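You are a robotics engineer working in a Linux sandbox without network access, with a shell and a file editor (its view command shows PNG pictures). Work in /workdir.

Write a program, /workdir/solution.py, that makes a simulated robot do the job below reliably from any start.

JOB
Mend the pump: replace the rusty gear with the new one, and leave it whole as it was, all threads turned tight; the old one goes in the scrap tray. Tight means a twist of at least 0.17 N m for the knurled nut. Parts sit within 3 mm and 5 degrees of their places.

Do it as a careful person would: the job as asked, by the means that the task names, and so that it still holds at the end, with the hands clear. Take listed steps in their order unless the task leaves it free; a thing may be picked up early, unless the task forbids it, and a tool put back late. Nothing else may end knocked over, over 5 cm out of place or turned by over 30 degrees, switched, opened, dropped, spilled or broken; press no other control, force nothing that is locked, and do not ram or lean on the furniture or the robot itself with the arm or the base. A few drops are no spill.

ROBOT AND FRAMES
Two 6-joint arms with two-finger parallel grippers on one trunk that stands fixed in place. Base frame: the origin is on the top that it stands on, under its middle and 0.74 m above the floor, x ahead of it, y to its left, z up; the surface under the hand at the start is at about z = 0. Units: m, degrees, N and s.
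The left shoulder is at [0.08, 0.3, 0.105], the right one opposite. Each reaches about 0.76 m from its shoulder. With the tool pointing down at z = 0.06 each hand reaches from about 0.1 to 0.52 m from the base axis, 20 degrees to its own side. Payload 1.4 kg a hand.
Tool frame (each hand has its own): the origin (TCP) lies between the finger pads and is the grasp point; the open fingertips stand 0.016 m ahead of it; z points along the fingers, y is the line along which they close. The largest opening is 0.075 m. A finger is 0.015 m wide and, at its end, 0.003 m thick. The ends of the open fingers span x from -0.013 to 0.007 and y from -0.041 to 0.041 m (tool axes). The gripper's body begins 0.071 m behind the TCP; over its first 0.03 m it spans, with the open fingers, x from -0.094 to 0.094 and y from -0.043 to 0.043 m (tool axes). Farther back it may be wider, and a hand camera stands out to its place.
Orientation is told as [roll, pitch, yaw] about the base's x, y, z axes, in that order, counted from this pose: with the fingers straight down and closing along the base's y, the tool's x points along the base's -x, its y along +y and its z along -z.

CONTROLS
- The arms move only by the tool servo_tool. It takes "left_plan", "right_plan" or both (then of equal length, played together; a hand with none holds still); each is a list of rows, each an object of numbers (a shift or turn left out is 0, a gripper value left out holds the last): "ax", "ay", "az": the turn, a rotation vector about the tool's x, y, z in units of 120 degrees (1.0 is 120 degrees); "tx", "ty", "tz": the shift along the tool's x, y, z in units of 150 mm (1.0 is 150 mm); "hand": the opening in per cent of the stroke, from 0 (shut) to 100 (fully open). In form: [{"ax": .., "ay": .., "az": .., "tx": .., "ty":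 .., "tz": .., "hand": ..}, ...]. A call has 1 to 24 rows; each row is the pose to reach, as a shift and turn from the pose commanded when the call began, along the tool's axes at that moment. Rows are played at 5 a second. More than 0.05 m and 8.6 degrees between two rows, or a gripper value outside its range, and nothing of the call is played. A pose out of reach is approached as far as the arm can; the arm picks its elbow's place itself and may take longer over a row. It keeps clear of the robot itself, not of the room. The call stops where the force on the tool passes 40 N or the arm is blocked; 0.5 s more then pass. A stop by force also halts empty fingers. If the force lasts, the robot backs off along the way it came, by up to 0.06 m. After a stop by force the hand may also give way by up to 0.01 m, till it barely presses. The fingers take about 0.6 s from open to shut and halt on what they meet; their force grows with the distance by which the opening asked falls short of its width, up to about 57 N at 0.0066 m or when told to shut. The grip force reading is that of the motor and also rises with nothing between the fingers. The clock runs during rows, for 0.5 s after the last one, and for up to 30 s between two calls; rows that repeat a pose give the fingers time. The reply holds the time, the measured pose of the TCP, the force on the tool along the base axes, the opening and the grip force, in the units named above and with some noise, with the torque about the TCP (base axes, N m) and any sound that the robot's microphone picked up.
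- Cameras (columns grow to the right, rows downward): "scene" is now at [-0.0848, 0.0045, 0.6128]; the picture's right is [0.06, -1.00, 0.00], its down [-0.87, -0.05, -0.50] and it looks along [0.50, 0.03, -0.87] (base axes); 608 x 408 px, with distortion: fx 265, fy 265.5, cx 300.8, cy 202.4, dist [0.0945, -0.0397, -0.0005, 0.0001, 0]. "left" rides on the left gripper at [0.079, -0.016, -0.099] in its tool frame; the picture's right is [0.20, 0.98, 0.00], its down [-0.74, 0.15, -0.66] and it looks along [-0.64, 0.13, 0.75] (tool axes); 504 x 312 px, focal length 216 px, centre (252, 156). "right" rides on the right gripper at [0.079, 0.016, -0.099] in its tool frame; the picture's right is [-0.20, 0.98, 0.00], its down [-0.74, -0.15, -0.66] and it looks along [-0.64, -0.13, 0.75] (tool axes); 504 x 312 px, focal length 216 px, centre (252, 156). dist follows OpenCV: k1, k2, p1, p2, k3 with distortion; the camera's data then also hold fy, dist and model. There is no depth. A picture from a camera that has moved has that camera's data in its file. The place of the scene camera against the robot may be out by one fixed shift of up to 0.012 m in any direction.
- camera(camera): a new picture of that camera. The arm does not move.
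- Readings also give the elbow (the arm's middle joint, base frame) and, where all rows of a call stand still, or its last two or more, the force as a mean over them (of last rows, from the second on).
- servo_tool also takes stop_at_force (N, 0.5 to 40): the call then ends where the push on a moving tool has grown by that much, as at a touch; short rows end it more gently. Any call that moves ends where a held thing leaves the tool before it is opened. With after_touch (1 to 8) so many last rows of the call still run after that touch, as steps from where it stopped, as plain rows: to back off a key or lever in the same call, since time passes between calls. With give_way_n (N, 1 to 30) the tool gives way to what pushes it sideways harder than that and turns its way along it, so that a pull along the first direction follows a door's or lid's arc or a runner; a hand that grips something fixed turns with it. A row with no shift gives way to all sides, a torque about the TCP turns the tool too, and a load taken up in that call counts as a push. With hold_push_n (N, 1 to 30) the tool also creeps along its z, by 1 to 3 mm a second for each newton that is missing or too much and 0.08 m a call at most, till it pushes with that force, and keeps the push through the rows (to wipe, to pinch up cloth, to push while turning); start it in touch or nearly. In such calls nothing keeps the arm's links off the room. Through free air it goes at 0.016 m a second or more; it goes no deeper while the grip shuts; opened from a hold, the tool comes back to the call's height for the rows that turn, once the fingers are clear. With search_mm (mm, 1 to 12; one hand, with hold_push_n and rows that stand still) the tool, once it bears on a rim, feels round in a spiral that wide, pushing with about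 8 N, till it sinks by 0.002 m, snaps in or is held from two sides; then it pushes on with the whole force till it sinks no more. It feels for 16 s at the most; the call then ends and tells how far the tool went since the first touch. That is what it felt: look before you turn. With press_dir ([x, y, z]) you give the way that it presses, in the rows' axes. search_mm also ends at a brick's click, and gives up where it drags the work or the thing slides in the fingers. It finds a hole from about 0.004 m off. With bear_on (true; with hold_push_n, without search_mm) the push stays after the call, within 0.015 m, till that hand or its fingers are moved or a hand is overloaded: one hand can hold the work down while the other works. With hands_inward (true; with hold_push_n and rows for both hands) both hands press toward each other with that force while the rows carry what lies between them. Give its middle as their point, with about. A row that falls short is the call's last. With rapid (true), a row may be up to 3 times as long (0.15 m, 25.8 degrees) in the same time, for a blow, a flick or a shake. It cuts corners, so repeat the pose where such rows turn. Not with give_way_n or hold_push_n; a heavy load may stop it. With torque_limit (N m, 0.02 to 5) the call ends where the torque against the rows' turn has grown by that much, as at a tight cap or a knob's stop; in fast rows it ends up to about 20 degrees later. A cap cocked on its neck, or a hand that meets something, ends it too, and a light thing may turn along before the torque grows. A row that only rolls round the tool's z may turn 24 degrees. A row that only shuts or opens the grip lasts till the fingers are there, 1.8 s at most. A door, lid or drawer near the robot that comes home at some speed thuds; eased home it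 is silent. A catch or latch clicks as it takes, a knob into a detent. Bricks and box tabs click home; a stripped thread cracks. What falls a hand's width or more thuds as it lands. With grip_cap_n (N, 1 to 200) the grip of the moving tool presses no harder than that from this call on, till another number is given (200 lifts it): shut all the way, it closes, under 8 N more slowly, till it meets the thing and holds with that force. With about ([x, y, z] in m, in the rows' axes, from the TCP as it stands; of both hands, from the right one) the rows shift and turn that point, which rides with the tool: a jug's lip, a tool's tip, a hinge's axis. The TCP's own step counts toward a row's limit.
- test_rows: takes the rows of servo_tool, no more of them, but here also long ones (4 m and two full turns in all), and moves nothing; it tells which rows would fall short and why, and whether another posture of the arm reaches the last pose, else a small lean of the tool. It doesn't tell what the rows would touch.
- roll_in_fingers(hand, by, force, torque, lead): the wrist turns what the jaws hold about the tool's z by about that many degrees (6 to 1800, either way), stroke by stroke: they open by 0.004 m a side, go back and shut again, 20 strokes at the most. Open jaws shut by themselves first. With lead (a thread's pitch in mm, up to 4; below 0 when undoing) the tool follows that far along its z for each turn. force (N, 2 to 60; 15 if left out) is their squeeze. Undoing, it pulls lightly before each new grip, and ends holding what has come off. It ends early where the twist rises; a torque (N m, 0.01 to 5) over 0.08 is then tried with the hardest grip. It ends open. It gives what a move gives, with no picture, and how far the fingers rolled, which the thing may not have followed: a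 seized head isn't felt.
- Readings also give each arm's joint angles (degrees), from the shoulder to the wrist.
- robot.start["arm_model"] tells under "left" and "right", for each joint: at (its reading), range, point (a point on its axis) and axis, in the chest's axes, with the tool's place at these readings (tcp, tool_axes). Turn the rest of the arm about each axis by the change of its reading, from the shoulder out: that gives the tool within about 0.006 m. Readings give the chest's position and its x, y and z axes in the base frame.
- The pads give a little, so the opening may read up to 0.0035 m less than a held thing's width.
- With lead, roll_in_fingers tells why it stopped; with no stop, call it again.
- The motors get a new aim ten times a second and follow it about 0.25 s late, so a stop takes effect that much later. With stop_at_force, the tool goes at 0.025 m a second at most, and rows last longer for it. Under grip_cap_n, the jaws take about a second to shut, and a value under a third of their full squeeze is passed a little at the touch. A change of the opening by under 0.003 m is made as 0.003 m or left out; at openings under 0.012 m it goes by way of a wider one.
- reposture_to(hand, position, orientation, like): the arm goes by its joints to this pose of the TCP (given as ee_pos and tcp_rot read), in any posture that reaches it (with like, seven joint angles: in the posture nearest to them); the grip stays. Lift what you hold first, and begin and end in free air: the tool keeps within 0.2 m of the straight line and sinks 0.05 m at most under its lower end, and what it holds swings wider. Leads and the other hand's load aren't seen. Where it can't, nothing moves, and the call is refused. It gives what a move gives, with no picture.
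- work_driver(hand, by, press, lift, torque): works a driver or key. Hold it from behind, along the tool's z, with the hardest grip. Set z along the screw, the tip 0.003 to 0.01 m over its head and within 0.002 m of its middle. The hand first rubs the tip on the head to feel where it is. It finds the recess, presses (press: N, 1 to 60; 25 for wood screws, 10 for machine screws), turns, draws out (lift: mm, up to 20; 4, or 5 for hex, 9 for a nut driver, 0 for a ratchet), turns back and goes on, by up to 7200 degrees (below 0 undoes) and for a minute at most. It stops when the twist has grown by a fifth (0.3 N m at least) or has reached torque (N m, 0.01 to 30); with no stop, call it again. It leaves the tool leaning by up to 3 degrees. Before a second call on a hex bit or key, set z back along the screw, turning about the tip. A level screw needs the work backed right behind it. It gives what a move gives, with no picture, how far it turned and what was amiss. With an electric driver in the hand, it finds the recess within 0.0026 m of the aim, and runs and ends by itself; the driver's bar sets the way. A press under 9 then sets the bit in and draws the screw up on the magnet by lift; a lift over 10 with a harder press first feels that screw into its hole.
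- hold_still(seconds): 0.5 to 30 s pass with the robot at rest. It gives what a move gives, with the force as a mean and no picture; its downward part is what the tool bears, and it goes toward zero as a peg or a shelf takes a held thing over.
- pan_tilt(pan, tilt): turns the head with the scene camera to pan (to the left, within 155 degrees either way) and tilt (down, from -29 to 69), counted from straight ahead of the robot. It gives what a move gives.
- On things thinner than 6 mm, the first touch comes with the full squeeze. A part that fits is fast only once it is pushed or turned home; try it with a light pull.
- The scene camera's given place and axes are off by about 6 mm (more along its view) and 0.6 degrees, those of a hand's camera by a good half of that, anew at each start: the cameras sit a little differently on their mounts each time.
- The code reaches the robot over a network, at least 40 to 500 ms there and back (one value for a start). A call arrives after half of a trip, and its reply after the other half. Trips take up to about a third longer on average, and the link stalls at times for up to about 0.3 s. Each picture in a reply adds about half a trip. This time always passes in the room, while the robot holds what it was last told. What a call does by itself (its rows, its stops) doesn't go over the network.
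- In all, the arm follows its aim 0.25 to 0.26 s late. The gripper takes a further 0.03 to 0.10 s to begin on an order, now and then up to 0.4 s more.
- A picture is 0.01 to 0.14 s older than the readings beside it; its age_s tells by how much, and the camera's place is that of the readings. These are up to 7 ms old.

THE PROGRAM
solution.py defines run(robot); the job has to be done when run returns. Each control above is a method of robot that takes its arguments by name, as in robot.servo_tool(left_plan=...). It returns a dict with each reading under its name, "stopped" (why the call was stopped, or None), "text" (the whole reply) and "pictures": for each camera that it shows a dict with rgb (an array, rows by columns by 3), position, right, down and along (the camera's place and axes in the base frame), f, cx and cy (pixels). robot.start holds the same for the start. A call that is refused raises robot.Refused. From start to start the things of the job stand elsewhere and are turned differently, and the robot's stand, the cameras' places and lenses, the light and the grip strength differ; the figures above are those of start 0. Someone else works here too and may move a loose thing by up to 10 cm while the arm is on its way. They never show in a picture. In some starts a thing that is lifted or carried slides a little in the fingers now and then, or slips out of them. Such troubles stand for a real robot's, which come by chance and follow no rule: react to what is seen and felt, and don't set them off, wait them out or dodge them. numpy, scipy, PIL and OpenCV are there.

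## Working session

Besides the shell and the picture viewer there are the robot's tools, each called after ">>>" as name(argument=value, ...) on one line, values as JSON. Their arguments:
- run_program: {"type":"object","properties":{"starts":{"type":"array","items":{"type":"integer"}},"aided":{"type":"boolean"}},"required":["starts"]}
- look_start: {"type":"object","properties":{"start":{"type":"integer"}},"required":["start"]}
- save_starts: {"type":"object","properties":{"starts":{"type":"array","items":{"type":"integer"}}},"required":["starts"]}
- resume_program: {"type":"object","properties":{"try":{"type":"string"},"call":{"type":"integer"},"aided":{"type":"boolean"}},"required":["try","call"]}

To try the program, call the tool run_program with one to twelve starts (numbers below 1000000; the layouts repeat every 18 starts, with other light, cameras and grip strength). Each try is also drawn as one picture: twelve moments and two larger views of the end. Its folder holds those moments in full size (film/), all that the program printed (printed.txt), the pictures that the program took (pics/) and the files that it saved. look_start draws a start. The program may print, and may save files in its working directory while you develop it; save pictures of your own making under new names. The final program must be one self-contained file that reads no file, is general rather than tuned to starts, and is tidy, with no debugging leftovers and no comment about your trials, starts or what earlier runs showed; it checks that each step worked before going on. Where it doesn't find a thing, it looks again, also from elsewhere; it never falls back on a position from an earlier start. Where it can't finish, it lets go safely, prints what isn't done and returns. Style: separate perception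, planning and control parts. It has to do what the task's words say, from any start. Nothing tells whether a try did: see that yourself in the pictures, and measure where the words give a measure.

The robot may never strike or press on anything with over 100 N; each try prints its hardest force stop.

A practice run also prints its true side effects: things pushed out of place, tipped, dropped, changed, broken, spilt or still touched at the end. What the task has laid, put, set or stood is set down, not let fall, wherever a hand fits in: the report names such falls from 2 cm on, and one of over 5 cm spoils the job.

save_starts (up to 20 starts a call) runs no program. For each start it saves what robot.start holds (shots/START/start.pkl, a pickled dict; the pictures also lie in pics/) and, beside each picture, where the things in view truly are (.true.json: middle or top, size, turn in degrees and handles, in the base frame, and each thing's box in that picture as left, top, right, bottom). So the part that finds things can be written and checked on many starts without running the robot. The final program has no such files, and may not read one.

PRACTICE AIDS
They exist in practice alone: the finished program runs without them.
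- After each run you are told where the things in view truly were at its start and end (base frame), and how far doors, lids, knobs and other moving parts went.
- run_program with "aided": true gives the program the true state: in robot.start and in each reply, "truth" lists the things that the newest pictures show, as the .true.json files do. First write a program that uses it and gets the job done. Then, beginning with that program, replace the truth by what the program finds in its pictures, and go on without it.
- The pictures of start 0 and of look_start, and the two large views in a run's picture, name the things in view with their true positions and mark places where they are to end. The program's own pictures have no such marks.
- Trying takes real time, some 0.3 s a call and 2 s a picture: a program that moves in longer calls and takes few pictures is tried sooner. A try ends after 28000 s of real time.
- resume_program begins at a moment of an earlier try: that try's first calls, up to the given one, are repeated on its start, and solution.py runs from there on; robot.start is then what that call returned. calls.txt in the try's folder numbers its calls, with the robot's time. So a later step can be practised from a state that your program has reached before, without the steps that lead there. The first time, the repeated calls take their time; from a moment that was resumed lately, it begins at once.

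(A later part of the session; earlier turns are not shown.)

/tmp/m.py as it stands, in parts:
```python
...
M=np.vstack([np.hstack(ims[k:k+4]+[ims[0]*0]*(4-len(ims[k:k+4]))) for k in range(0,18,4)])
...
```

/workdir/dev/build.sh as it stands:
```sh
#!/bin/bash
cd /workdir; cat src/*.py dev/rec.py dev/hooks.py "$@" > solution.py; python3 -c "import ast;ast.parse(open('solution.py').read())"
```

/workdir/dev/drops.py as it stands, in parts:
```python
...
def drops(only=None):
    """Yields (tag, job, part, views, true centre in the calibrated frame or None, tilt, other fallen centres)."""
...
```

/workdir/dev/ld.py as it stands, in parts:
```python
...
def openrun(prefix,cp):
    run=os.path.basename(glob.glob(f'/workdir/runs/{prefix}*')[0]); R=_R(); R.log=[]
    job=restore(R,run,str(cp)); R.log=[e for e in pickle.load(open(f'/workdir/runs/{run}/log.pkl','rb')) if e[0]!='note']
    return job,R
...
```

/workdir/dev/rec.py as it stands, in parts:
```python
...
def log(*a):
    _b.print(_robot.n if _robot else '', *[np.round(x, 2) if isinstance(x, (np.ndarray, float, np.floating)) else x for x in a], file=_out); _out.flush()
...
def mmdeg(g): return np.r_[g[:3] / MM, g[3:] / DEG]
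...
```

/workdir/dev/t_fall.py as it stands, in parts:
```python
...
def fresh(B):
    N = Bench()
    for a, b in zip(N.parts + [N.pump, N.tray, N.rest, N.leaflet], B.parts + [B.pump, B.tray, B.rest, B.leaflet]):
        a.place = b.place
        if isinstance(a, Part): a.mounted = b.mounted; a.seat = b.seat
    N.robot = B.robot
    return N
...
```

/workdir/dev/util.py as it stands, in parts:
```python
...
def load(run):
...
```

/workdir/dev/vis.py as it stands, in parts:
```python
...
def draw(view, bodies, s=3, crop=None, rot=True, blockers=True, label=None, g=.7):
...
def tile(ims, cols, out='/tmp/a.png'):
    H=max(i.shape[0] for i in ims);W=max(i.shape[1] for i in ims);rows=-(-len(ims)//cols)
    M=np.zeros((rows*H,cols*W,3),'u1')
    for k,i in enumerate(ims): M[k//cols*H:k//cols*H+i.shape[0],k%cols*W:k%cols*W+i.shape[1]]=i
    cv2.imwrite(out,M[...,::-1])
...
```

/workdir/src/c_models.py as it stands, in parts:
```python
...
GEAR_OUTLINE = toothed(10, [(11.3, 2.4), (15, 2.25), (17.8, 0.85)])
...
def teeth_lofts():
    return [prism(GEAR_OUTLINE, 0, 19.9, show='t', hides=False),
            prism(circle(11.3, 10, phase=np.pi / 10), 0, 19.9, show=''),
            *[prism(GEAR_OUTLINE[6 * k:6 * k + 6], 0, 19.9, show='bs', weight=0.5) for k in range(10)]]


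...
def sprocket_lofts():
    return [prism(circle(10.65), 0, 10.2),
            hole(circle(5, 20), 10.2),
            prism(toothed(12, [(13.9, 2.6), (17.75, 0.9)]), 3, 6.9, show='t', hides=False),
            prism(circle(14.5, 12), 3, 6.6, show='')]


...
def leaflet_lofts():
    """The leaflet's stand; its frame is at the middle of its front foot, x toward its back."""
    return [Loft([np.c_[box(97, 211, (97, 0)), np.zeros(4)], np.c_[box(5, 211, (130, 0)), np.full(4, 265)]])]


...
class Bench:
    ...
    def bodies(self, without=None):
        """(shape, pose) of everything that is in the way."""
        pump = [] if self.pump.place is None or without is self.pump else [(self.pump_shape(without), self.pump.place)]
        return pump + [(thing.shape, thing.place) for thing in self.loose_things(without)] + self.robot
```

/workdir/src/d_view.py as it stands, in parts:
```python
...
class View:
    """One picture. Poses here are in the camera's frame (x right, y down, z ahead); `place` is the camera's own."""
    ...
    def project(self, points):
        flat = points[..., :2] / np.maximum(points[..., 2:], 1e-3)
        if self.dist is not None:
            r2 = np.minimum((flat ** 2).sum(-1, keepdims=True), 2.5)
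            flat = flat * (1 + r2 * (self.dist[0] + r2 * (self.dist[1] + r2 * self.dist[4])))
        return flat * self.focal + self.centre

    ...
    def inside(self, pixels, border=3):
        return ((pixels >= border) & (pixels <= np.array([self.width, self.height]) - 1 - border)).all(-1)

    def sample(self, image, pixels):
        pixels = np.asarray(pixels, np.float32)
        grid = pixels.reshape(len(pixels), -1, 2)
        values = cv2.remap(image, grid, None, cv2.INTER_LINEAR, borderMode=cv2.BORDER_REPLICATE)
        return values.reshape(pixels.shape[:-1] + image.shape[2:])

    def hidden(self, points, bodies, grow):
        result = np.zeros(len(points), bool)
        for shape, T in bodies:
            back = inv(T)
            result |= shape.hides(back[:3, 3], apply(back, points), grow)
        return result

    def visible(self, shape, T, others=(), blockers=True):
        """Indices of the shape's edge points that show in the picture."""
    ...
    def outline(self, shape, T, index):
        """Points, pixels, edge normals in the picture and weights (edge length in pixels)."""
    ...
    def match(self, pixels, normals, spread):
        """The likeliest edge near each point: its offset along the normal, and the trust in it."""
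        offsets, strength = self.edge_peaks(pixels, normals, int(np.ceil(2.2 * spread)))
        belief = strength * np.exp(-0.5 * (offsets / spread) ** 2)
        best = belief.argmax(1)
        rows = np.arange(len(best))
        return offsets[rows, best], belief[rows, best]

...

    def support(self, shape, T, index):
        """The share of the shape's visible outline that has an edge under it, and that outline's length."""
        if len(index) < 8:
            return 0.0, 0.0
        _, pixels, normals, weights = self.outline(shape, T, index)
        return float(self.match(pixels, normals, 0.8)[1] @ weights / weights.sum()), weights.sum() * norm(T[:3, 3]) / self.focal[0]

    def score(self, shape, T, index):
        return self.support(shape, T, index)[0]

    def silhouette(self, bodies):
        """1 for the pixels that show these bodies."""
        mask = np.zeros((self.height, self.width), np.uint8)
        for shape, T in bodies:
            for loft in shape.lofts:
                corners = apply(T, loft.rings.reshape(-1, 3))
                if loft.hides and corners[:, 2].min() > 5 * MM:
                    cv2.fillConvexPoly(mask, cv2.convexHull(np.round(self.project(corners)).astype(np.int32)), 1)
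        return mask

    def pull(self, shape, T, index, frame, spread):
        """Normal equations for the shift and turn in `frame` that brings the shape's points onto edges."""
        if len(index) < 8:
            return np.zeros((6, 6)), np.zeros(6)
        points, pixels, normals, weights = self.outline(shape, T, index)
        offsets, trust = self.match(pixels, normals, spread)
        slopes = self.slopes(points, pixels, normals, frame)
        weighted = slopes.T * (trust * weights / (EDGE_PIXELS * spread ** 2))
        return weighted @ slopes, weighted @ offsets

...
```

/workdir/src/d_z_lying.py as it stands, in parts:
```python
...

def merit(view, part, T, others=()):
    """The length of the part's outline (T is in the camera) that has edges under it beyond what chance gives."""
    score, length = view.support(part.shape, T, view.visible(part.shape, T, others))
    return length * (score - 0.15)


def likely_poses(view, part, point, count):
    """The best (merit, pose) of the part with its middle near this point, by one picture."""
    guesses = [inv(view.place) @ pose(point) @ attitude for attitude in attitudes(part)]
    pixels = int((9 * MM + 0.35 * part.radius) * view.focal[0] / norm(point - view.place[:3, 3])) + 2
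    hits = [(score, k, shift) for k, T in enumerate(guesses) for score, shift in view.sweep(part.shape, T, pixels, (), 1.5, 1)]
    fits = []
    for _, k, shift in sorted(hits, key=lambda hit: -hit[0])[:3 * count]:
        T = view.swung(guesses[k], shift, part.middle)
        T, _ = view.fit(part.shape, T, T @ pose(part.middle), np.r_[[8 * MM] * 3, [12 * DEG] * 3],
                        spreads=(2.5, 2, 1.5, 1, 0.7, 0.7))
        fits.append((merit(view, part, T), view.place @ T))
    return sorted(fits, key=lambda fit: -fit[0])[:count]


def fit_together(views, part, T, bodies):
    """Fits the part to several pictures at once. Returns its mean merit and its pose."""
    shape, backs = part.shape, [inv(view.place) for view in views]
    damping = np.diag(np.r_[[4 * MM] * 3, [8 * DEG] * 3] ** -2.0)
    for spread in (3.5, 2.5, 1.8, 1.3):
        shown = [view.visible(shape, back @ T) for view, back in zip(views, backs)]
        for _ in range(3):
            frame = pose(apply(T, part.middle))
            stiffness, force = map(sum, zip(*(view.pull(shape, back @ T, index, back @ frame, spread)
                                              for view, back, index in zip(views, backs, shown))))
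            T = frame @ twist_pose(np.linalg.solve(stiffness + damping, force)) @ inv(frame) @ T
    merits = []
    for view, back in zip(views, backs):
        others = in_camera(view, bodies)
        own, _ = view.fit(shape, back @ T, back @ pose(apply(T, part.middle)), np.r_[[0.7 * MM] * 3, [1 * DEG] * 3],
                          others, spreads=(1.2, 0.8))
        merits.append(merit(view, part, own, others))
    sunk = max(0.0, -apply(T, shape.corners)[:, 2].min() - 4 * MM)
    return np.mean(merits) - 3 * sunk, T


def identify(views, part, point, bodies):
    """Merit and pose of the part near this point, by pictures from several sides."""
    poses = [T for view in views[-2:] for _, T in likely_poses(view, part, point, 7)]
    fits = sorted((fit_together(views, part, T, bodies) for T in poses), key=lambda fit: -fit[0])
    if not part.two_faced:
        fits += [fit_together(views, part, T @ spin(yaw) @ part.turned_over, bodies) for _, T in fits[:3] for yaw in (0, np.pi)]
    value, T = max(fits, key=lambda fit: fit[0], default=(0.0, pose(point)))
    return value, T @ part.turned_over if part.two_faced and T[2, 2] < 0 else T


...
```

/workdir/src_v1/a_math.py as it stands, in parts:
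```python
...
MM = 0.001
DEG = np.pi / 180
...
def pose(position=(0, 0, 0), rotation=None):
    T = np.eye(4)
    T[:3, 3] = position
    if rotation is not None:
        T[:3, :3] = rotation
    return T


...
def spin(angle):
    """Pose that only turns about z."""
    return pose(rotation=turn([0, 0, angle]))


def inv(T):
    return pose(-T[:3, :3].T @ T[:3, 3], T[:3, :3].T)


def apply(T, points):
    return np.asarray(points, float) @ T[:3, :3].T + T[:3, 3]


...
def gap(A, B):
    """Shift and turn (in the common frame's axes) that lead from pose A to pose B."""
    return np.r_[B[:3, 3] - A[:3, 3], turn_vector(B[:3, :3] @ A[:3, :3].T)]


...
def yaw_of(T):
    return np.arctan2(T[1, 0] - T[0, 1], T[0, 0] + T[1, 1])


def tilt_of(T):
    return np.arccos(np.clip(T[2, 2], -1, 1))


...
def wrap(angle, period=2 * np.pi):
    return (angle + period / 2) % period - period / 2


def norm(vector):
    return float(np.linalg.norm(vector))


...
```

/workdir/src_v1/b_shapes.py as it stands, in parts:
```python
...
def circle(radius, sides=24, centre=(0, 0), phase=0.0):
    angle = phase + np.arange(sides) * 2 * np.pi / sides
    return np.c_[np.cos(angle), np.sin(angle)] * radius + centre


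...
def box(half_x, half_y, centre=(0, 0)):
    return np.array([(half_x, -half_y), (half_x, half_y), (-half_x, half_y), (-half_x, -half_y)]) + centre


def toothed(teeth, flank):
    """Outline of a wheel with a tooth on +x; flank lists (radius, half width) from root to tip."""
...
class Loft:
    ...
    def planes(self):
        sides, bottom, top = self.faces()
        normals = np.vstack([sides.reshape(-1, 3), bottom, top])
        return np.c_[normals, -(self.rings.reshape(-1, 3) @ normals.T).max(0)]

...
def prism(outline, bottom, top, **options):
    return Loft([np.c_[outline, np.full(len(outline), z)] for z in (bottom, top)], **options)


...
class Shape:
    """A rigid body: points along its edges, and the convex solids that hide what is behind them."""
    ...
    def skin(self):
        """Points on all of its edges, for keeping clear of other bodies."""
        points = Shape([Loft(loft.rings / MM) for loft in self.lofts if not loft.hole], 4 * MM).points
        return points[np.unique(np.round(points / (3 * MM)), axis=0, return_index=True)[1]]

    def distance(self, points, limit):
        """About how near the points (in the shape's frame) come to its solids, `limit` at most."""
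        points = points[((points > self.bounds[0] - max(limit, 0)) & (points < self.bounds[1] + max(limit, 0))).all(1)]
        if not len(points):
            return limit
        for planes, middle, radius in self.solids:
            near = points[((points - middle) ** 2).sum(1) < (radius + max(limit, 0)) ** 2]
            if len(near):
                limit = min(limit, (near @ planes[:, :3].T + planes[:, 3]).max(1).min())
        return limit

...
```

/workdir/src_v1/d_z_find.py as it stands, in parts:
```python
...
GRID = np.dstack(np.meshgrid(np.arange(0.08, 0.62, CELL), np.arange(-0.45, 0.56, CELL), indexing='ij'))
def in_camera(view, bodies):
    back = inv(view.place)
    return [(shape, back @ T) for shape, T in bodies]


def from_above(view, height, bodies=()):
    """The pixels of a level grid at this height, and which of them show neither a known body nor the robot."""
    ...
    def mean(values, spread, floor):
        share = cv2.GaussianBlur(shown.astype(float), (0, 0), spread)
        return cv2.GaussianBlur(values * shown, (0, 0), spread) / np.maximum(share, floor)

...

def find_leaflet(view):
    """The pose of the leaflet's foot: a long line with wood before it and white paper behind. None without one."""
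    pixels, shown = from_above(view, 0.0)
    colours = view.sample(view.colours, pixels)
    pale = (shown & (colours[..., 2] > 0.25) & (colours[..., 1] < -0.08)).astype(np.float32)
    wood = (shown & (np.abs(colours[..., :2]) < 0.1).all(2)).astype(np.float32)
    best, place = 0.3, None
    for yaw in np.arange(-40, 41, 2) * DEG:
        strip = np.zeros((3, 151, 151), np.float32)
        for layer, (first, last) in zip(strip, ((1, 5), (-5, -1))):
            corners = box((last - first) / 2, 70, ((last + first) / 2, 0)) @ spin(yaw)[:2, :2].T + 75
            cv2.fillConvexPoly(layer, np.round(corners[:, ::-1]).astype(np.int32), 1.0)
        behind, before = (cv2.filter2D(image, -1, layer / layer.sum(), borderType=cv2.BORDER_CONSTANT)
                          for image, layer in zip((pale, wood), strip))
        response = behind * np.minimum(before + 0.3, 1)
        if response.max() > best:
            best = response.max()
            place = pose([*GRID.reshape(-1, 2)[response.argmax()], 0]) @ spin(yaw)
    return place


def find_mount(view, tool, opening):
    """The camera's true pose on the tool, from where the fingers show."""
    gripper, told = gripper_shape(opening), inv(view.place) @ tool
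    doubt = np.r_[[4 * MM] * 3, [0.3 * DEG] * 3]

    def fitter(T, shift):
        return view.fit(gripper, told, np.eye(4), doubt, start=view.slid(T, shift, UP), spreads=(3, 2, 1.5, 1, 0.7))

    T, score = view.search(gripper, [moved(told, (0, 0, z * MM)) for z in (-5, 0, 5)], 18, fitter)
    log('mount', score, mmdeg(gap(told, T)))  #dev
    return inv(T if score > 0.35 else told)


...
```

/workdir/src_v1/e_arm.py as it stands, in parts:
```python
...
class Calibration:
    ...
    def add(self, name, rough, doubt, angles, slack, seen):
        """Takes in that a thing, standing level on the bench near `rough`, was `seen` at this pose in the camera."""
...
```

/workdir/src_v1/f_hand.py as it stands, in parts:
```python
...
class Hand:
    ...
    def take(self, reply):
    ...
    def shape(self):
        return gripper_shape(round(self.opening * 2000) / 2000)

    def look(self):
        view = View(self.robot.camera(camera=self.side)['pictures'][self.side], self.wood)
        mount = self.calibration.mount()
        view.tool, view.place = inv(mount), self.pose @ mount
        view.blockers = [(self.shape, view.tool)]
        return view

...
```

View /tmp/a.png

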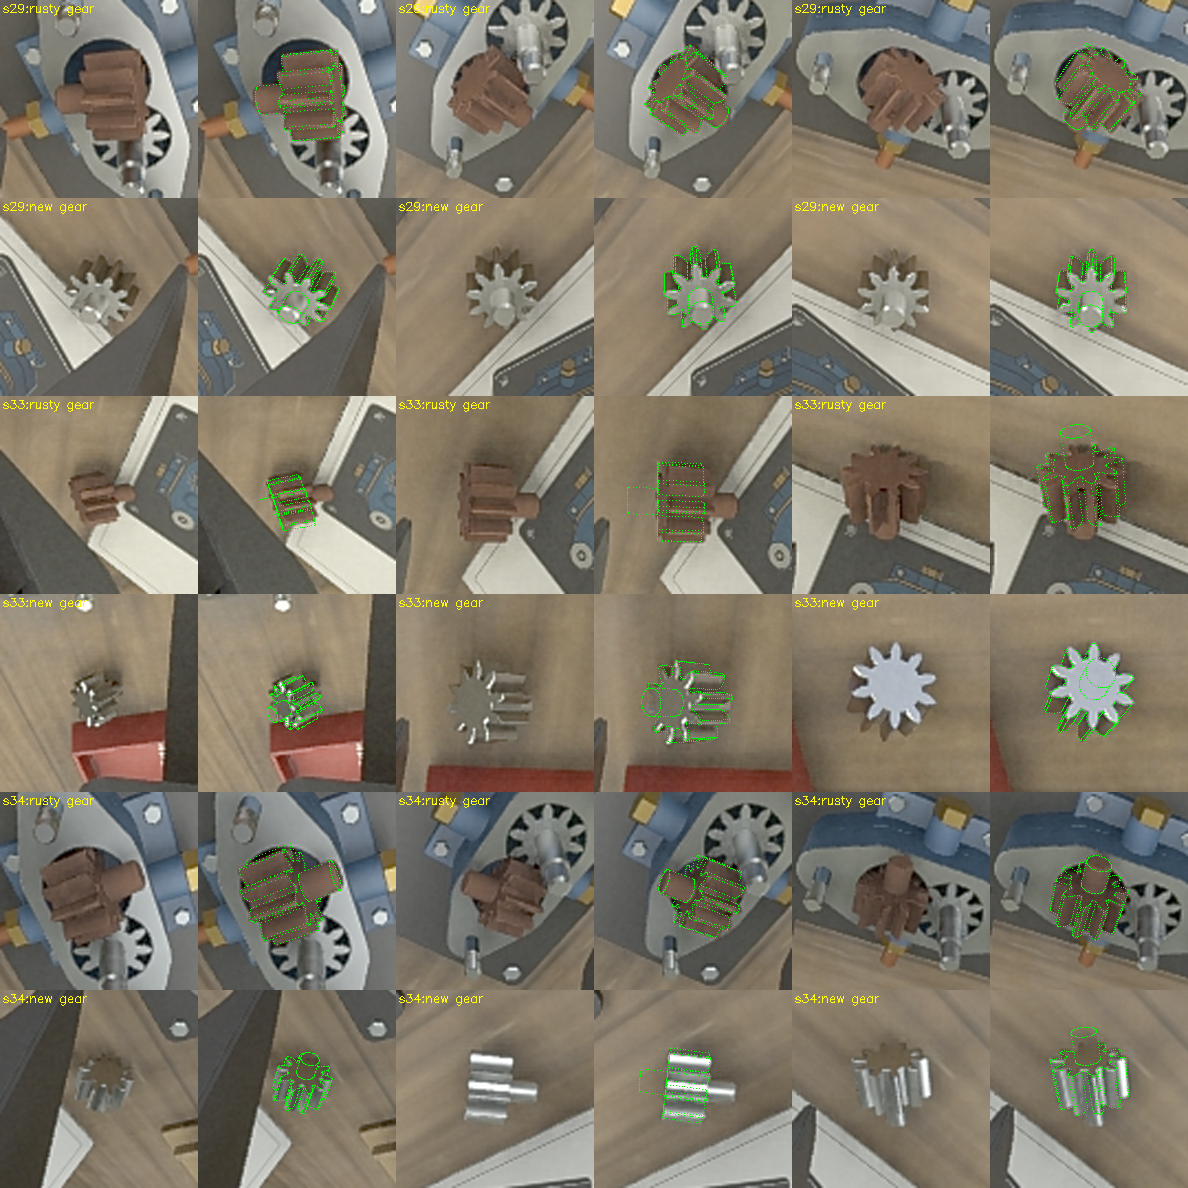

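```bash
cd /workdir && python3 - <<'E'
import re
s=open('src/d_view.py').read()
a=s.index('    def support(self'); b=s.index('    def silhouette(')
s=s[:a]+'''    def score(self, shape, T, index):
        """The share of the shape's visible outline that has an edge under it."""
        if len(index) < 8:
            return 0.0
        _, pixels, normals, weights = self.outline(shape, T, index)
        return float(self.match(pixels, normals, 0.8)[1] @ weights / weights.sum())

'''+s[b:]
s=s.replace('''    def pull(self, shape''','''    def tint_of(self, shape, T, others=()):
        """The (red, yellow) that shows inside the shape's outline; None if it is hidden."""
        mask = cv2.erode(self.silhouette([(shape, T)]) & (1 - self.silhouette([*self.blockers, *others])), np.ones((3, 3)))
        return np.median(self.colours[mask > 0], 0)[:2] if mask.sum() > 20 else None

    def pull(self, shape''')
open('src/d_view.py','w').write(s)
s=open('src/d_z_lying.py').read()
a=s.index('def merit('); b=s.index('def likely_poses')
s=s[:a]+'''def merit(view, part, T, others=()):
    """The length of the part's outline (T is in the camera) that has edges under it beyond what chance gives."""
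    index = view.visible(part.shape, T, others)
    if len(index) < 8:
        return 0.0
    _, pixels, normals, weights = view.outline(part.shape, T, index)
    lengths = weights / part.shape.weights[index] * norm(T[:3, 3]) / view.focal[0]
    return (view.match(pixels, normals, 0.8)[1] - 0.15) @ lengths


'''+s[b:]
open('src/d_z_lying.py','w').write(s)
E
dev/build.sh dev/m.py && python3 /tmp/g.py
cat > /tmp/l.py <<'E'
exec(open('/workdir/dev/t_fall.py').read())
ims=[]; seen=set()
for tag, job, part, views, centre, tilt, others in drops():
    if tag.split(':')[0] in seen: continue
    seen.add(tag.split(':')[0])
    B = fresh(job.bench); M=job.mechanic; rough=M.hand.calibration.marks['pump'][0]
    if abs(wrap(yaw_of(rough)-yaw_of(M.pump_mean)))>1: print('flip')
    L = M.pump_mean @ inv(rough) @ B.leaflet.place
    v=views[1]; own=find_leaflet(v)
    print(tag, 'pump corr', np.round(mmdeg(gap(rough, M.pump_mean))[[0,1,5]],1), 'own-L', None if own is None else np.round(mmdeg(gap(np.eye(4), inv(L)@own))[[0,1,5]],1))
    ims.append(draw(v, in_camera(v,[(Shape(leaflet_lofts(),2*MM), L)]), s=1, label=tag))
tile(ims,3)
E
python3 /tmp/l.py
```

```text
027s29:rusty gear 101 83.6882261906798 99.06713827780507 [-0.0302557  -0.2053317  -2.65299475]
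027s29:new gear 0 152.88898439634397 0.8595091085648514 [ 1.74138661  1.26070038 -3.94502034]
027s33:rusty gear 90 134.909469715291 87.505966505259 [ 2.30636961 -2.60371818  1.58468725]
027s33:new gear 127 108.80449709906958 52.917690955999966 [-7.50041855  1.88506681  8.96989239]
027s34:rusty gear 84 107.04542686887143 84.09354561316312 [ 0.47640147 -0.24726135 -1.99003755]
027s34:new gear 90 120.47446914402974 86.98356984799311 [ 0.72196897  0.92222445 -1.98648392]
027s18:sprocket pump corr [-8.3 -5.9  0.4] own-L [ -3.9 -12.9   1.6]
027s20:sprocket pump corr [-3.2 -0.9 -0.2] own-L [-11.7  82.4   2.2]
027s21:sprocket pump corr [-3.7  6.5 -0.4] own-L [-1.6 21.8  0.4]
027s22:sprocket pump corr [-3.9  9.1 -0.6] own-L [ -9.5 -12.6   0.6]
027s26:sprocket pump corr [ 9.3 -5.3 -0.4] own-L [1.9 6.6 0.4]
027s27:sprocket pump corr [-4.4  7.8 -0.3] own-L [ 1.2 -0.8  0.3]
027s29:rusty gear pump corr [ 3.8 -5.4  0.4] own-L [-10.5 142.9   1.6]
027s32:sprocket pump corr [23.9 -2.8 -0.8] own-L [-0.8 65.5  0.8]
027s33:rusty gear pump corr [ 2.7  6.3 -0.6] own-L [11.7 70.1  0.6]
027s34:rusty gear pump corr [32.7 -8.9 -1.1] own-L [-3.4 87.1  1.1]
027s35:sprocket pump corr [-9.  10.9 -0.5] own-L [ -7.  114.2   0.5]
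025s6:sprocket pump corr [-13.4   3.2   0.5] own-L [ -7.9 -40.4  -0.5]
025s10:first nut pump corr [ 2.5  6.  -0.6] own-L [ 1.5 96.3  0.6]
025s16:sprocket pump corr [17.4 -8.1 -0.3] own-L None
```

View /tmp/a.png

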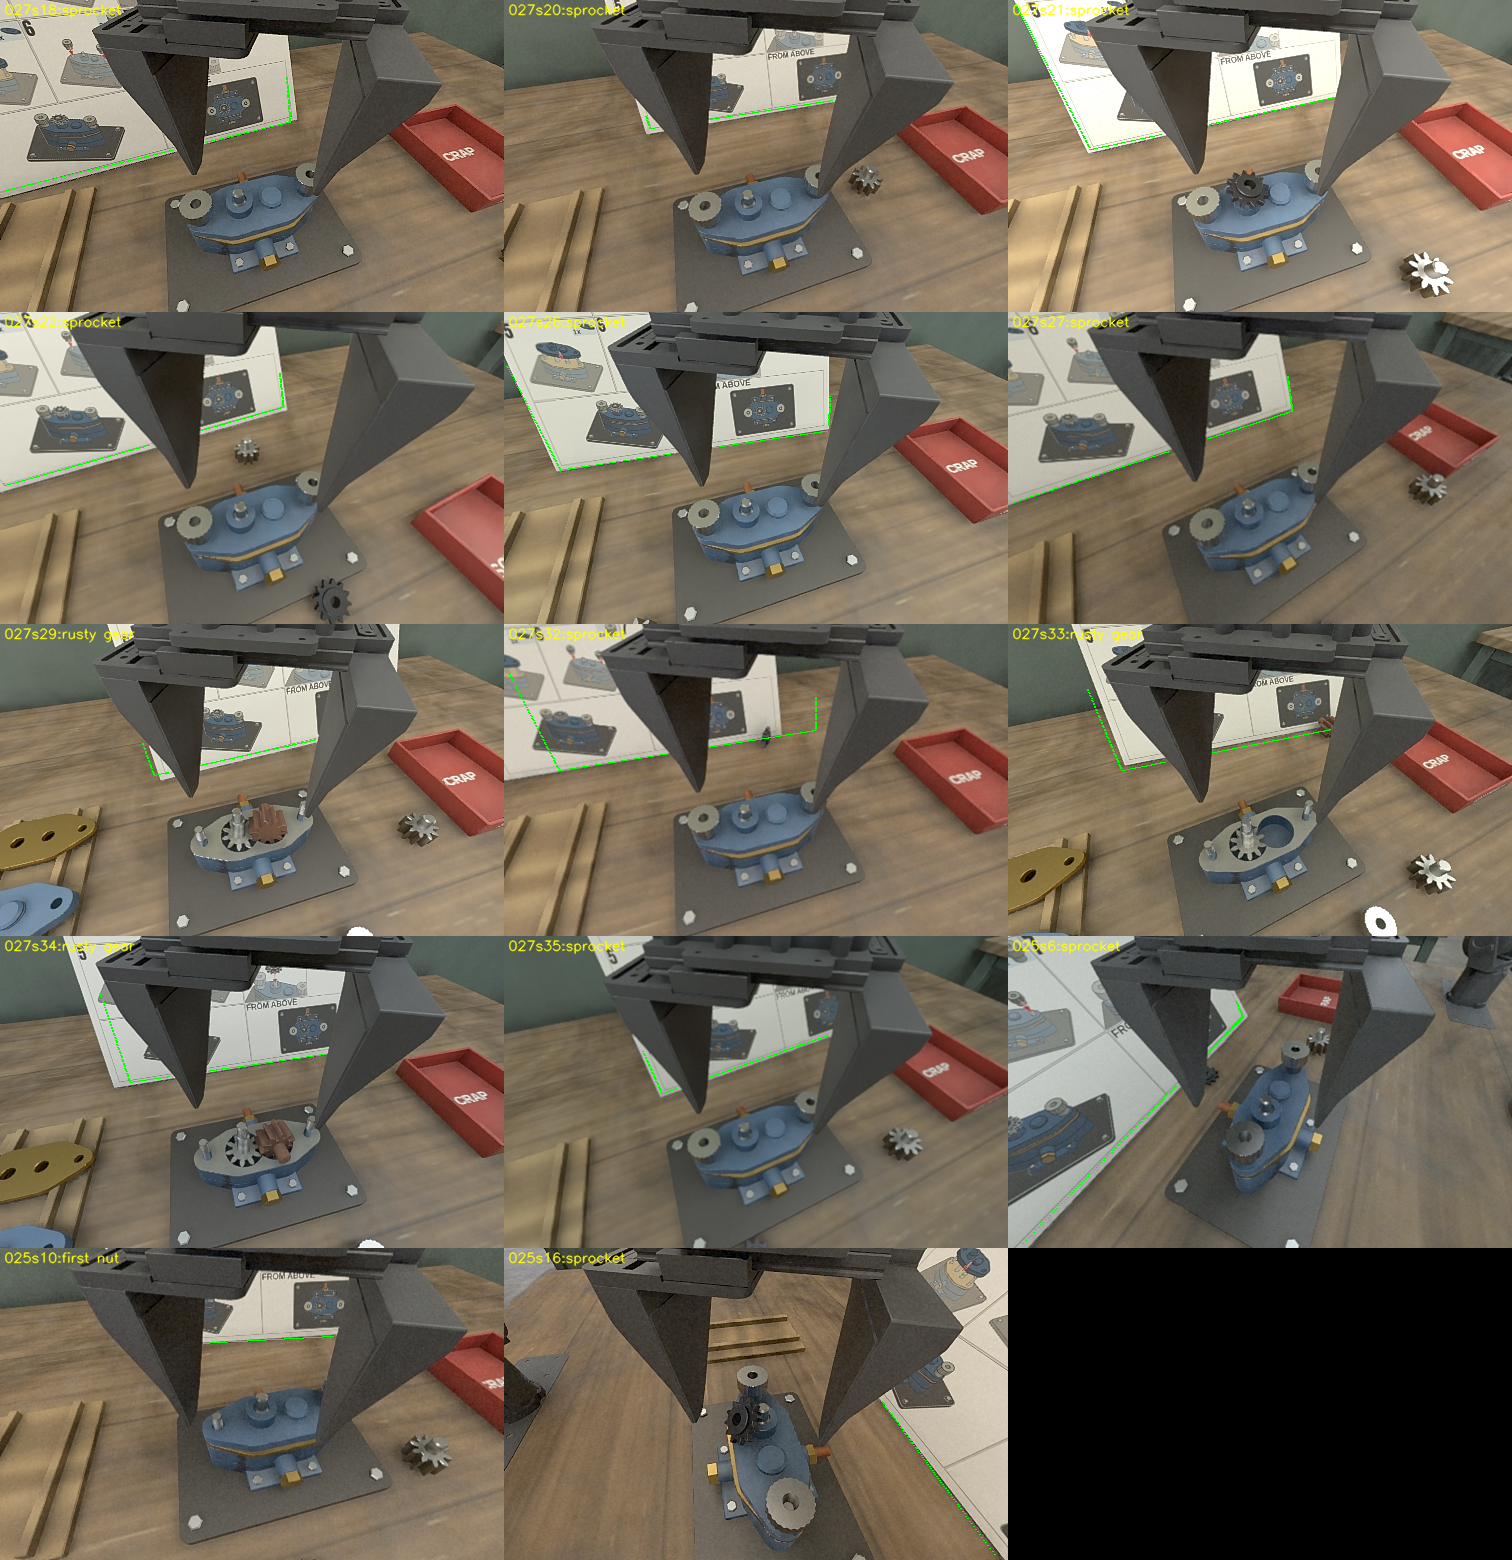

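```bash
cd /workdir && cat > /tmp/g2.py <<'E'
exec(open('/workdir/dev/t_fall.py').read())
ims=[]
for tag, job, part, views, centre, tilt, others in drops(['new gear']):
    if centre is None or 's33' not in tag: continue
    B = fresh(job.bench); B.pump.place = job.mechanic.pump_mean; part = [p for p in B.parts if p.name == part.name][0]; B.leaflet.place=None
    def shows(v, p):
        c = apply(inv(v.place), p[None]); return v.inside(v.project(c), 12)[0] and c[0, 2] > 0.03 and not v.hidden(c, v.blockers + in_camera(v, B.bodies()), -3 * MM)[0]
    good = [v for v in views if shows(v, centre)][-3:]
    m, T = identify(good, part, centre + np.array([4, -4, 4]) * MM, B.bodies())
    for U in (T, T@part.turned_over):
        m2,U2=fit_together(good,part,U,B.bodies())
        print(m2/MM, tilt_of(U2)/DEG, apply(U2,part.shape.corners)[:,2].min()/MM, [round(merit(v,part,inv(v.place)@U2)/MM) for v in good],[round(merit(v,part,inv(v.place)@U)/MM) for v in good])
        ims+=[cv2.resize(draw(v,in_camera(v,[(part.shape,U2)]),s=4,rot=False)[max(0,int(c[1]*4)-130):int(c[1]*4)+130,max(0,int(c[0]*4)-130):int(c[0]*4)+130],(390,390)) for v in good for c in [v.project(apply(inv(v.place), centre[None]))[0]]]
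tile(ims,3)
E
python3 /tmp/g2.py; python3 -c "
import json
d=json.load(open('/workdir/shots/3/pics/000_scene.true.json'))
for t in d['things']: print(t)"
```

```text
108.77867169032844 52.919852320534986 0.2245958311678127 [52, 122, 151] [52, 121, 151]
99.3073554013016 127.38118467535423 0.6374085477506147 [46, 118, 134] [46, 116, 133]
{'name': 'new gear', 'centre': [0.25, 0.02, 0.018], 'size': [0.036, 0.034, 0.035], 'yaw': -172.0, 'tilt': 0, 'foot_top_z': [0.0, 0.035], 'box': [301, 229, 313, 244]}
{'name': 'brass wear plate', 'centre': [0.34, 0.15, 0.049], 'size': [0.126, 0.056, 0.005], 'yaw': -90.0, 'tilt': 0, 'foot_top_z': [0.046, 0.051], 'box': [245, 201, 287, 209]}
{'name': 'pump cover', 'centre': [0.34, 0.15, 0.062], 'size': [0.126, 0.05, 0.022], 'yaw': -90.0, 'tilt': 0, 'foot_top_z': [0.051, 0.073], 'box': [244, 191, 287, 207]}
{'name': 'knurled nut', 'centre': [0.34, 0.2, 0.073], 'size': [0.024, 0.024, 0.024], 'yaw': -90.0, 'tilt': 0, 'foot_top_z': [0.061, 0.085], 'box': [242, 188, 252, 199]}
{'name': 'knurled nut', 'centre': [0.34, 0.1, 0.073], 'size': [0.024, 0.024, 0.024], 'yaw': -90.0, 'tilt': 0, 'foot_top_z': [0.061, 0.085], 'box': [277, 190, 286, 202]}
{'name': 'drive sprocket', 'centre': [0.34, 0.165, 0.079], 'size': [0.034, 0.034, 0.011], 'yaw': -90.0, 'tilt': 0, 'foot_top_z': [0.074, 0.085], 'box': [253, 188, 266, 198]}
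{'name': 'scrap tray', 'top': [0.36, -0.16, 0.004], 'size': [0.108, 0.138], 'yaw': -90.0}
{'name': 'ribbed rest', 'centre': [0.37, 0.385, 0.009], 'size': [0.11, 0.16, 0.017], 'yaw': -90.0, 'tilt': 0, 'foot_top_z': [0.0, 0.017], 'box': [172, 175, 221, 219]}
{'name': 'scrap tray', 'centre': [0.36, -0.16, 0.015], 'size': [0.12, 0.15, 0.03], 'yaw': -90.0, 'tilt': 0, 'foot_top_z': [0.0, 0.03], 'box': [348, 186, 394, 235]}
{'name': 'leaflet', 'centre': [0.62, 0.153, 0.133], 'size': [0.42, 0.193, 0.265], 'yaw': -86.0, 'tilt': 0, 'foot_top_z': [0.0, 0.265], 'box': [210, 65, 344, 168]}
```

View /tmp/a.png

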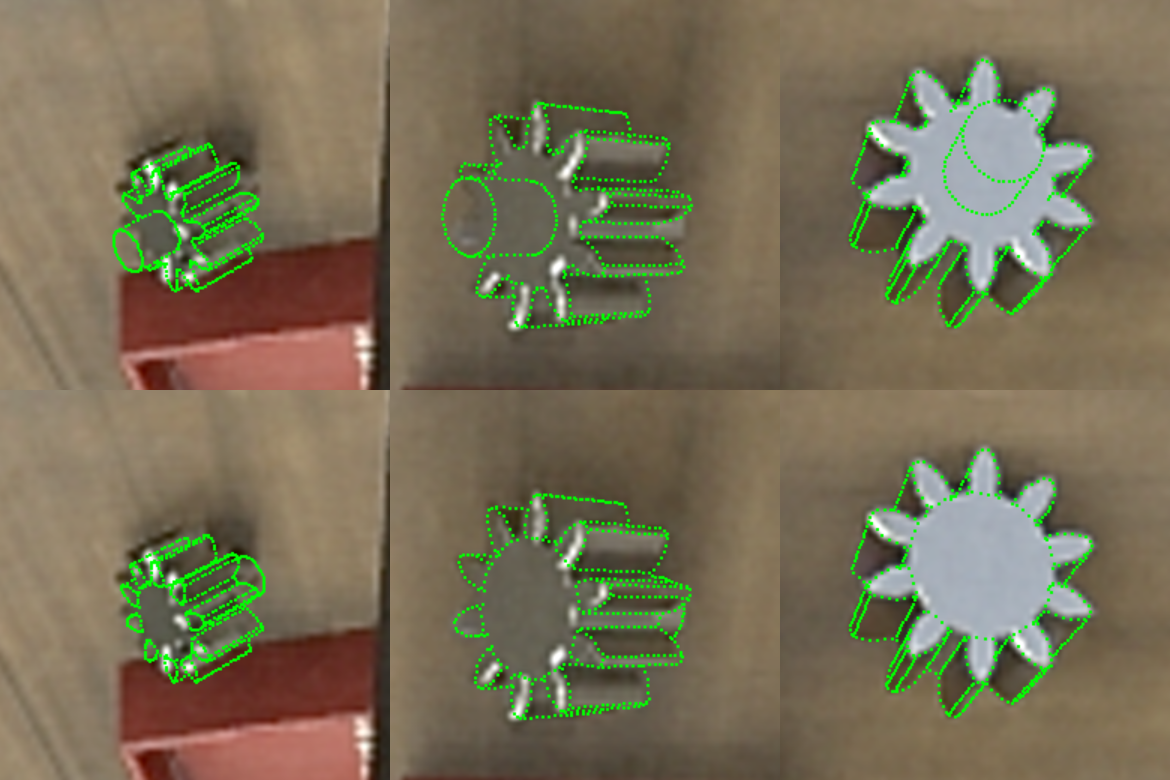

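```bash
cd /workdir && python3 - <<'E'
s=open('src/c_models.py').read()
s=s.replace("""    return [prism(GEAR_OUTLINE, 0, 19.9, show='t', hides=False),
            prism(circle(11.3, 10, phase=np.pi / 10), 0, 19.9, show=''),
            *[prism(GEAR_OUTLINE[6 * k:6 * k + 6], 0, 19.9, show='bs', weight=0.5) for k in range(10)]]""",
"""    return [prism(GEAR_OUTLINE, 0, 19.9, show='t', hides=False),
            prism(GEAR_OUTLINE, 0, 19.9, show='bs', hides=False, weight=0.5),
            prism(circle(11.3, 10, phase=np.pi / 10), 0, 19.9, show=''),
            *[prism(GEAR_OUTLINE[6 * k:6 * k + 6], 0, 19.9, show='') for k in range(10)]]""")
s=s.replace("""            prism(toothed(12, [(13.9, 2.6), (17.75, 0.9)]), 3, 6.9, show='t', hides=False),""",
"""            prism(toothed(12, [(13.9, 2.6), (17.75, 0.9)]), 3, 6.9, show='t', hides=False),""")
open('src/c_models.py','w').write(s)
E
dev/build.sh dev/m.py && python3 /tmp/g2.py; cat dev/t_scene.py; cat dev/data.py
```

```text
109.6430213273835 52.91107946314294 0.2363849560754038 [54, 122, 153] [54, 122, 152]
106.56654660570027 127.37523292237194 0.6491906982843028 [43, 123, 152] [45, 123, 152]
exec(open('/workdir/dev/vis.py').read())
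import json,time
SEAT = dict(plate=pose([0,0,.046]), cover=pose([0,0,.051]), nutA=pose([0,.05,.061]), nutB=pose([0,-.05,.061]), sprocket=pose([0,.015,.074]))
LOFTS = dict(plate=plate_lofts(), cover=cover_lofts(), nutA=nut_lofts(), nutB=nut_lofts(), sprocket=sprocket_lofts())
pump=Thing('pump',housing_lofts() + [l for p in SEAT for l in placed(LOFTS[p], SEAT[p])],BLUE)
tray=Thing('tray',tray_lofts(),RED,180*DEG,3*MM); rest=Thing('rest',rest_lofts(),TAN,180*DEG,3*MM); gear=make_gear('g',STEEL); leaf=Thing('l',leaflet_lofts(),spacing=.02)
ims=[]
for s in eval(sys.argv[1]):
    st=pickle.load(open(f'/workdir/shots/{s}/start.pkl','rb')); v=View(st['pictures']['scene'])
    d={t['name']:t for t in json.load(open(f'/workdir/shots/{s}/pics/000_scene.true.json'))['things'] if 'centre' in t}
    t0=time.time(); L=find_leaflet(v); bodies=[(leaf.shape,L)] if L is not None else []
    tl=d['leaflet']; y=(tl['yaw']+90)*DEG; foot=np.array(tl['centre'][:2])-.0965*np.array([np.cos(y),np.sin(y)])
    line=f"{s} leaf {None if L is None else np.r_[(L[:2,3]-foot)/MM,(yaw_of(L)-y)/DEG].round(0)}"
    bodies+=[(gripper_shape(.075),read_pose(st,side)) for side in ('left','right')]+[(robot_shape(st),np.eye(4))]
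    for th,name in ((pump,'pump cover'),(tray,'scrap tray'),(rest,'ribbed rest'),(gear,'new gear')):
        if th is gear:
            h=colour_hints(v,gear,bodies,8); e=np.linalg.norm(h-d[name]['centre'][:2],axis=1); line+=f' | gear rank {e.argmin()} {e.min()/MM:.0f} of {len(h)} {h[:e.argmin()].round(2).tolist()}'; continue
        f=discover(v,th,bodies,count=3 if th is not gear else 6)
        if not f: line+=f' | {th.name} none'; continue
        T,sc=f[0]; e=np.r_[(T[:2,3]-d[name]['centre'][:2])/MM, wrap(yaw_of(T)-(d[name]['yaw']+90)*DEG,th.period)/DEG] if name in d else np.zeros(3)
        line+=f" | {th.name} {e.round(0)} {sc:.2f} {f[1][1] if len(f)>1 else 0:.2f}"
        if sc>.3: bodies.append((th.shape,T))
    print(line,round(time.time()-t0,1))
    ims.append(draw(v,in_camera(v,bodies),2,(110,60,480,320),rot=False,label=str(s)))
tile(ims[:6],3)
exec(open('/workdir/dev/ld.py').read())
def pictures(run, cp=2):
    """Yields (call, job, view, truth) for the hand's pictures after the calibration."""
    job,R=openrun(run,cp); M=job.mechanic; H=M.hand; n0=R.n
    for n,(name,kw,r) in enumerate(R.log):
        if n<=n0: continue
        if H.side+'_ee_pos' in r: H.take(r)
        if name=='camera' and kw['camera']==H.side:
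            R.next=r; yield n,job,H.look(),[t for t in r.get('truth') or [] if 'centre' in t]
```

```bash
cd /workdir && python3 - <<'E'
s=open('src/b_shapes.py').read()
s=s.replace('''    def distance(self, points, limit):''','''    def distances(self, points):
        """About how far each point (in the shape's frame) is from its solids."""
        return np.min([(points @ planes[:, :3].T + planes[:, 3]).max(1) for planes, _, _ in self.solids], 0)

    def distance(self, points, limit):''')
open('src/b_shapes.py','w').write(s)

s=open('src/d_z_find.py').read()
a=s.index('def find_leaflet'); b=s.index('def find_mount')
s=s[:a]+'''def find_leaflet(views):
    """The pose of the leaflet's foot: a long line with wood before it and white paper behind. None without one."""
    pale, wood = np.zeros((2, *GRID.shape[:2]), np.float32)
    for view in views:
        pixels, shown = from_above(view, 0.0)
        colours = view.sample(view.colours, pixels)
        pale[shown & (colours[..., 2] > 0.25) & (colours[..., 1] < -0.08)] = 1
        wood[shown & (np.abs(colours[..., :2]) < 0.1).all(2)] = 1
    best, place = 0.3, None
    for yaw in np.arange(-40, 41, 2) * DEG:
        strip = np.zeros((2, 151, 151), np.float32)
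        for layer, (first, last) in zip(strip, ((0.5, 4.5), (-4.5, -0.5))):
            corners = box((last - first) / 2, 70, ((last + first) / 2, 0)) @ spin(yaw)[:2, :2].T + 75
            cv2.fillConvexPoly(layer, np.round(corners[:, ::-1]).astype(np.int32), 1.0)
        behind, before = (cv2.filter2D(image, -1, layer / layer.sum(), borderType=cv2.BORDER_CONSTANT)
                          for image, layer in zip((pale - 0.5 * wood, wood), strip))
        response = behind * np.minimum(before + 0.3, 1)
        if response.max() > best:
            best = response.max()
            place = pose([*GRID.reshape(-1, 2)[response.argmax()], 0]) @ spin(yaw)
    return place


'''+s[b:]
open('src/d_z_find.py','w').write(s)

s=open('src/d_z_lying.py').read()
a=s.index('    sunk = max('); b=s.index('def identify')
s=s[:a]+'''    return np.mean(merits) - unrest(part, T, bodies), T


'''+s[b:]
s=s.replace('''def fit_together''','''def unrest(part, T, bodies):
    """A length that grows as a part in this pose would hang in the air, be sunk in something or topple."""
    points = apply(T, part.shape.skin)
    gaps = np.min([points[:, 2]] + [shape.distances(apply(inv(place), points)) for shape, place in bodies], 0)
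    feet = cv2.convexHull((points[gaps < max(gaps.min(), 0) + 3 * MM, :2] / MM).astype(np.float32))
    overhang = -cv2.pointPolygonTest(feet, (apply(T, part.shape.skin.mean(0))[:2] / MM).tolist(), True) * MM
    return 3 * max(0.0, abs(gaps.min()) - 4 * MM) + 2 * np.clip(overhang, 0, 10 * MM)


def fit_together''')
open('src/d_z_lying.py','w').write(s)
E
dev/build.sh dev/m.py && python3 /tmp/g2.py
cat > /tmp/l2.py <<'E'
exec(open('/workdir/dev/t_fall.py').read())
import json
def truth(s):
    d={t['name']:t for t in json.load(open(f'/workdir/shots/{s}/pics/000_scene.true.json'))['things'] if 'centre' in t}
    tl=d['leaflet']; y=(tl['yaw']+90)*DEG; foot=np.array(tl['centre'][:2])-.0965*np.array([np.cos(y),np.sin(y)])
    return pose([*foot,0])@spin(y), pose(d['pump cover']['centre'][:2]+[0])
for s in range(0,54,2):
    st=pickle.load(open(f'/workdir/shots/{s}/start.pkl','rb')); L=find_leaflet([View(st['pictures']['scene'])])
    print(s, None if L is None else np.round(mmdeg(gap(np.eye(4),inv(truth(s)[0])@L))[[0,1,5]]), end='; ')
print()
for d in sorted(glob.glob('/workdir/runs/027_*')+glob.glob('/workdir/runs/025_*')):
    run=os.path.basename(d); s=int(run.split('start')[1]); job,R=openrun(run,2); M=job.mechanic; H=M.hand; H.angles=None; views=[]
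    for n,(name,kw,r) in enumerate(R.log[:R.n+1]):
        if H.side+'_ee_pos' in r: H.take(r)
        if name=='camera' and kw['camera']==H.side: R.next=r; views.append(H.look())
    L=find_leaflet(views); Lt,Pt=truth(s); Lt=M.pump_mean@inv(Pt)@Lt; L0=M.pump_mean@inv(H.calibration.marks['pump'][0])@job.bench.leaflet.place
    print(run, len(views), None if L is None else np.round(mmdeg(gap(np.eye(4),inv(Lt)@L))[[0,1,5]]), np.round(mmdeg(gap(np.eye(4),inv(Lt)@L0))[[0,1,5]]))
E
python3 /tmp/l2.py
```

```text
109.6430213273835 52.91107946314294 0.2363849560754038 [54, 122, 153] [54, 122, 152]
106.56654660570027 127.37523292237194 0.6491906982843028 [43, 123, 152] [45, 123, 152]
0 [ 1.  7. -1.]; 2 [15.  8. -1.]; 4 [11.  6.  0.]; 6 [21. -7.  0.]; 8 [12. 12. -1.]; 10 [-0. -1.  0.]; 12 [16. -0. -2.]; 14 [ 3. -5. -1.]; 16 [13. 16. -2.]; 18 [23. 23.  1.]; 20 [19. -1.  1.]; 22 [ 15. -21.   0.]; 24 [-12.   5.   0.]; 26 [-3.  5. -1.]; 28 [11.  6.  0.]; 30 [16. -3. -2.]; 32 [-9. -5.  1.]; 34 [ 1. 16. -2.]; 36 [ 9. -5. -1.]; 38 [30. 11. -1.]; 40 [24. 23.  0.]; 42 [15. -4.  0.]; 44 [ 9.  8. -1.]; 46 [18.  1.  0.]; 48 [26. 14. -2.]; 50 [8. 1. 1.]; 52 [10. -5.  0.]; 
025_start10 5 [ 6.  5. -0.] [ 3.  3. -1.]
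025_start11 5 [ 7. -5. -1.] [ 6. -1. -1.]
025_start12 5 [ 7. -7. -0.] [ 9. -2. -0.]
025_start13 5 [ 4.  3. -0.] [-1.  7. -1.]
025_start14 5 [ 8. 12.  0.] [ 4.  7. -0.]
025_start15 5 [ 6.  6. -1.] [10.  9. -1.]
025_start16 5 [ 3. -5.  0.] [  2. -20.  -2.]
025_start2 5 [ 6. -2. -1.] [13. -0. -1.]
025_start6 5 [ 4. -3. -0.] [11. -2.  0.]
025_start7 5 None [ 5.  4. -0.]
025_start8 5 [ 6. -6. -1.] [ 9.  7. -1.]
025_start9 5 [ 7. -8. -0.] [ 8. -1. -1.]
027_start18 5 [ 8. -4. -1.] [10. 12. -2.]
027_start19 5 [ 8. -6.  1.] [ 7. 16. -2.]
027_start20 5 [ 6. -7.  1.] [12. -3. -2.]
027_start21 5 [ 7.  4. -1.] [ 6.  0. -2.]
027_start22 5 [  8. -10.   1.] [14. -3.  0.]
027_start26 5 [ 5. -4. -1.] [ 3.  1. -1.]
027_start27 5 [  6. -10.   1.] [ 2. -0. -1.]
027_start29 5 [ 6. -6. -0.] [14. 11. -2.]
027_start32 5 [ 7. -1.  0.] [  4. -66.  -1.]
027_start33 5 [ 7. 15. -0.] [-5.  5. -1.]
027_start34 5 [ 7. -3. -1.] [  6. -18.  -2.]
027_start35 5 [ 2. 11. -2.] [ 9. -4. -0.]
```

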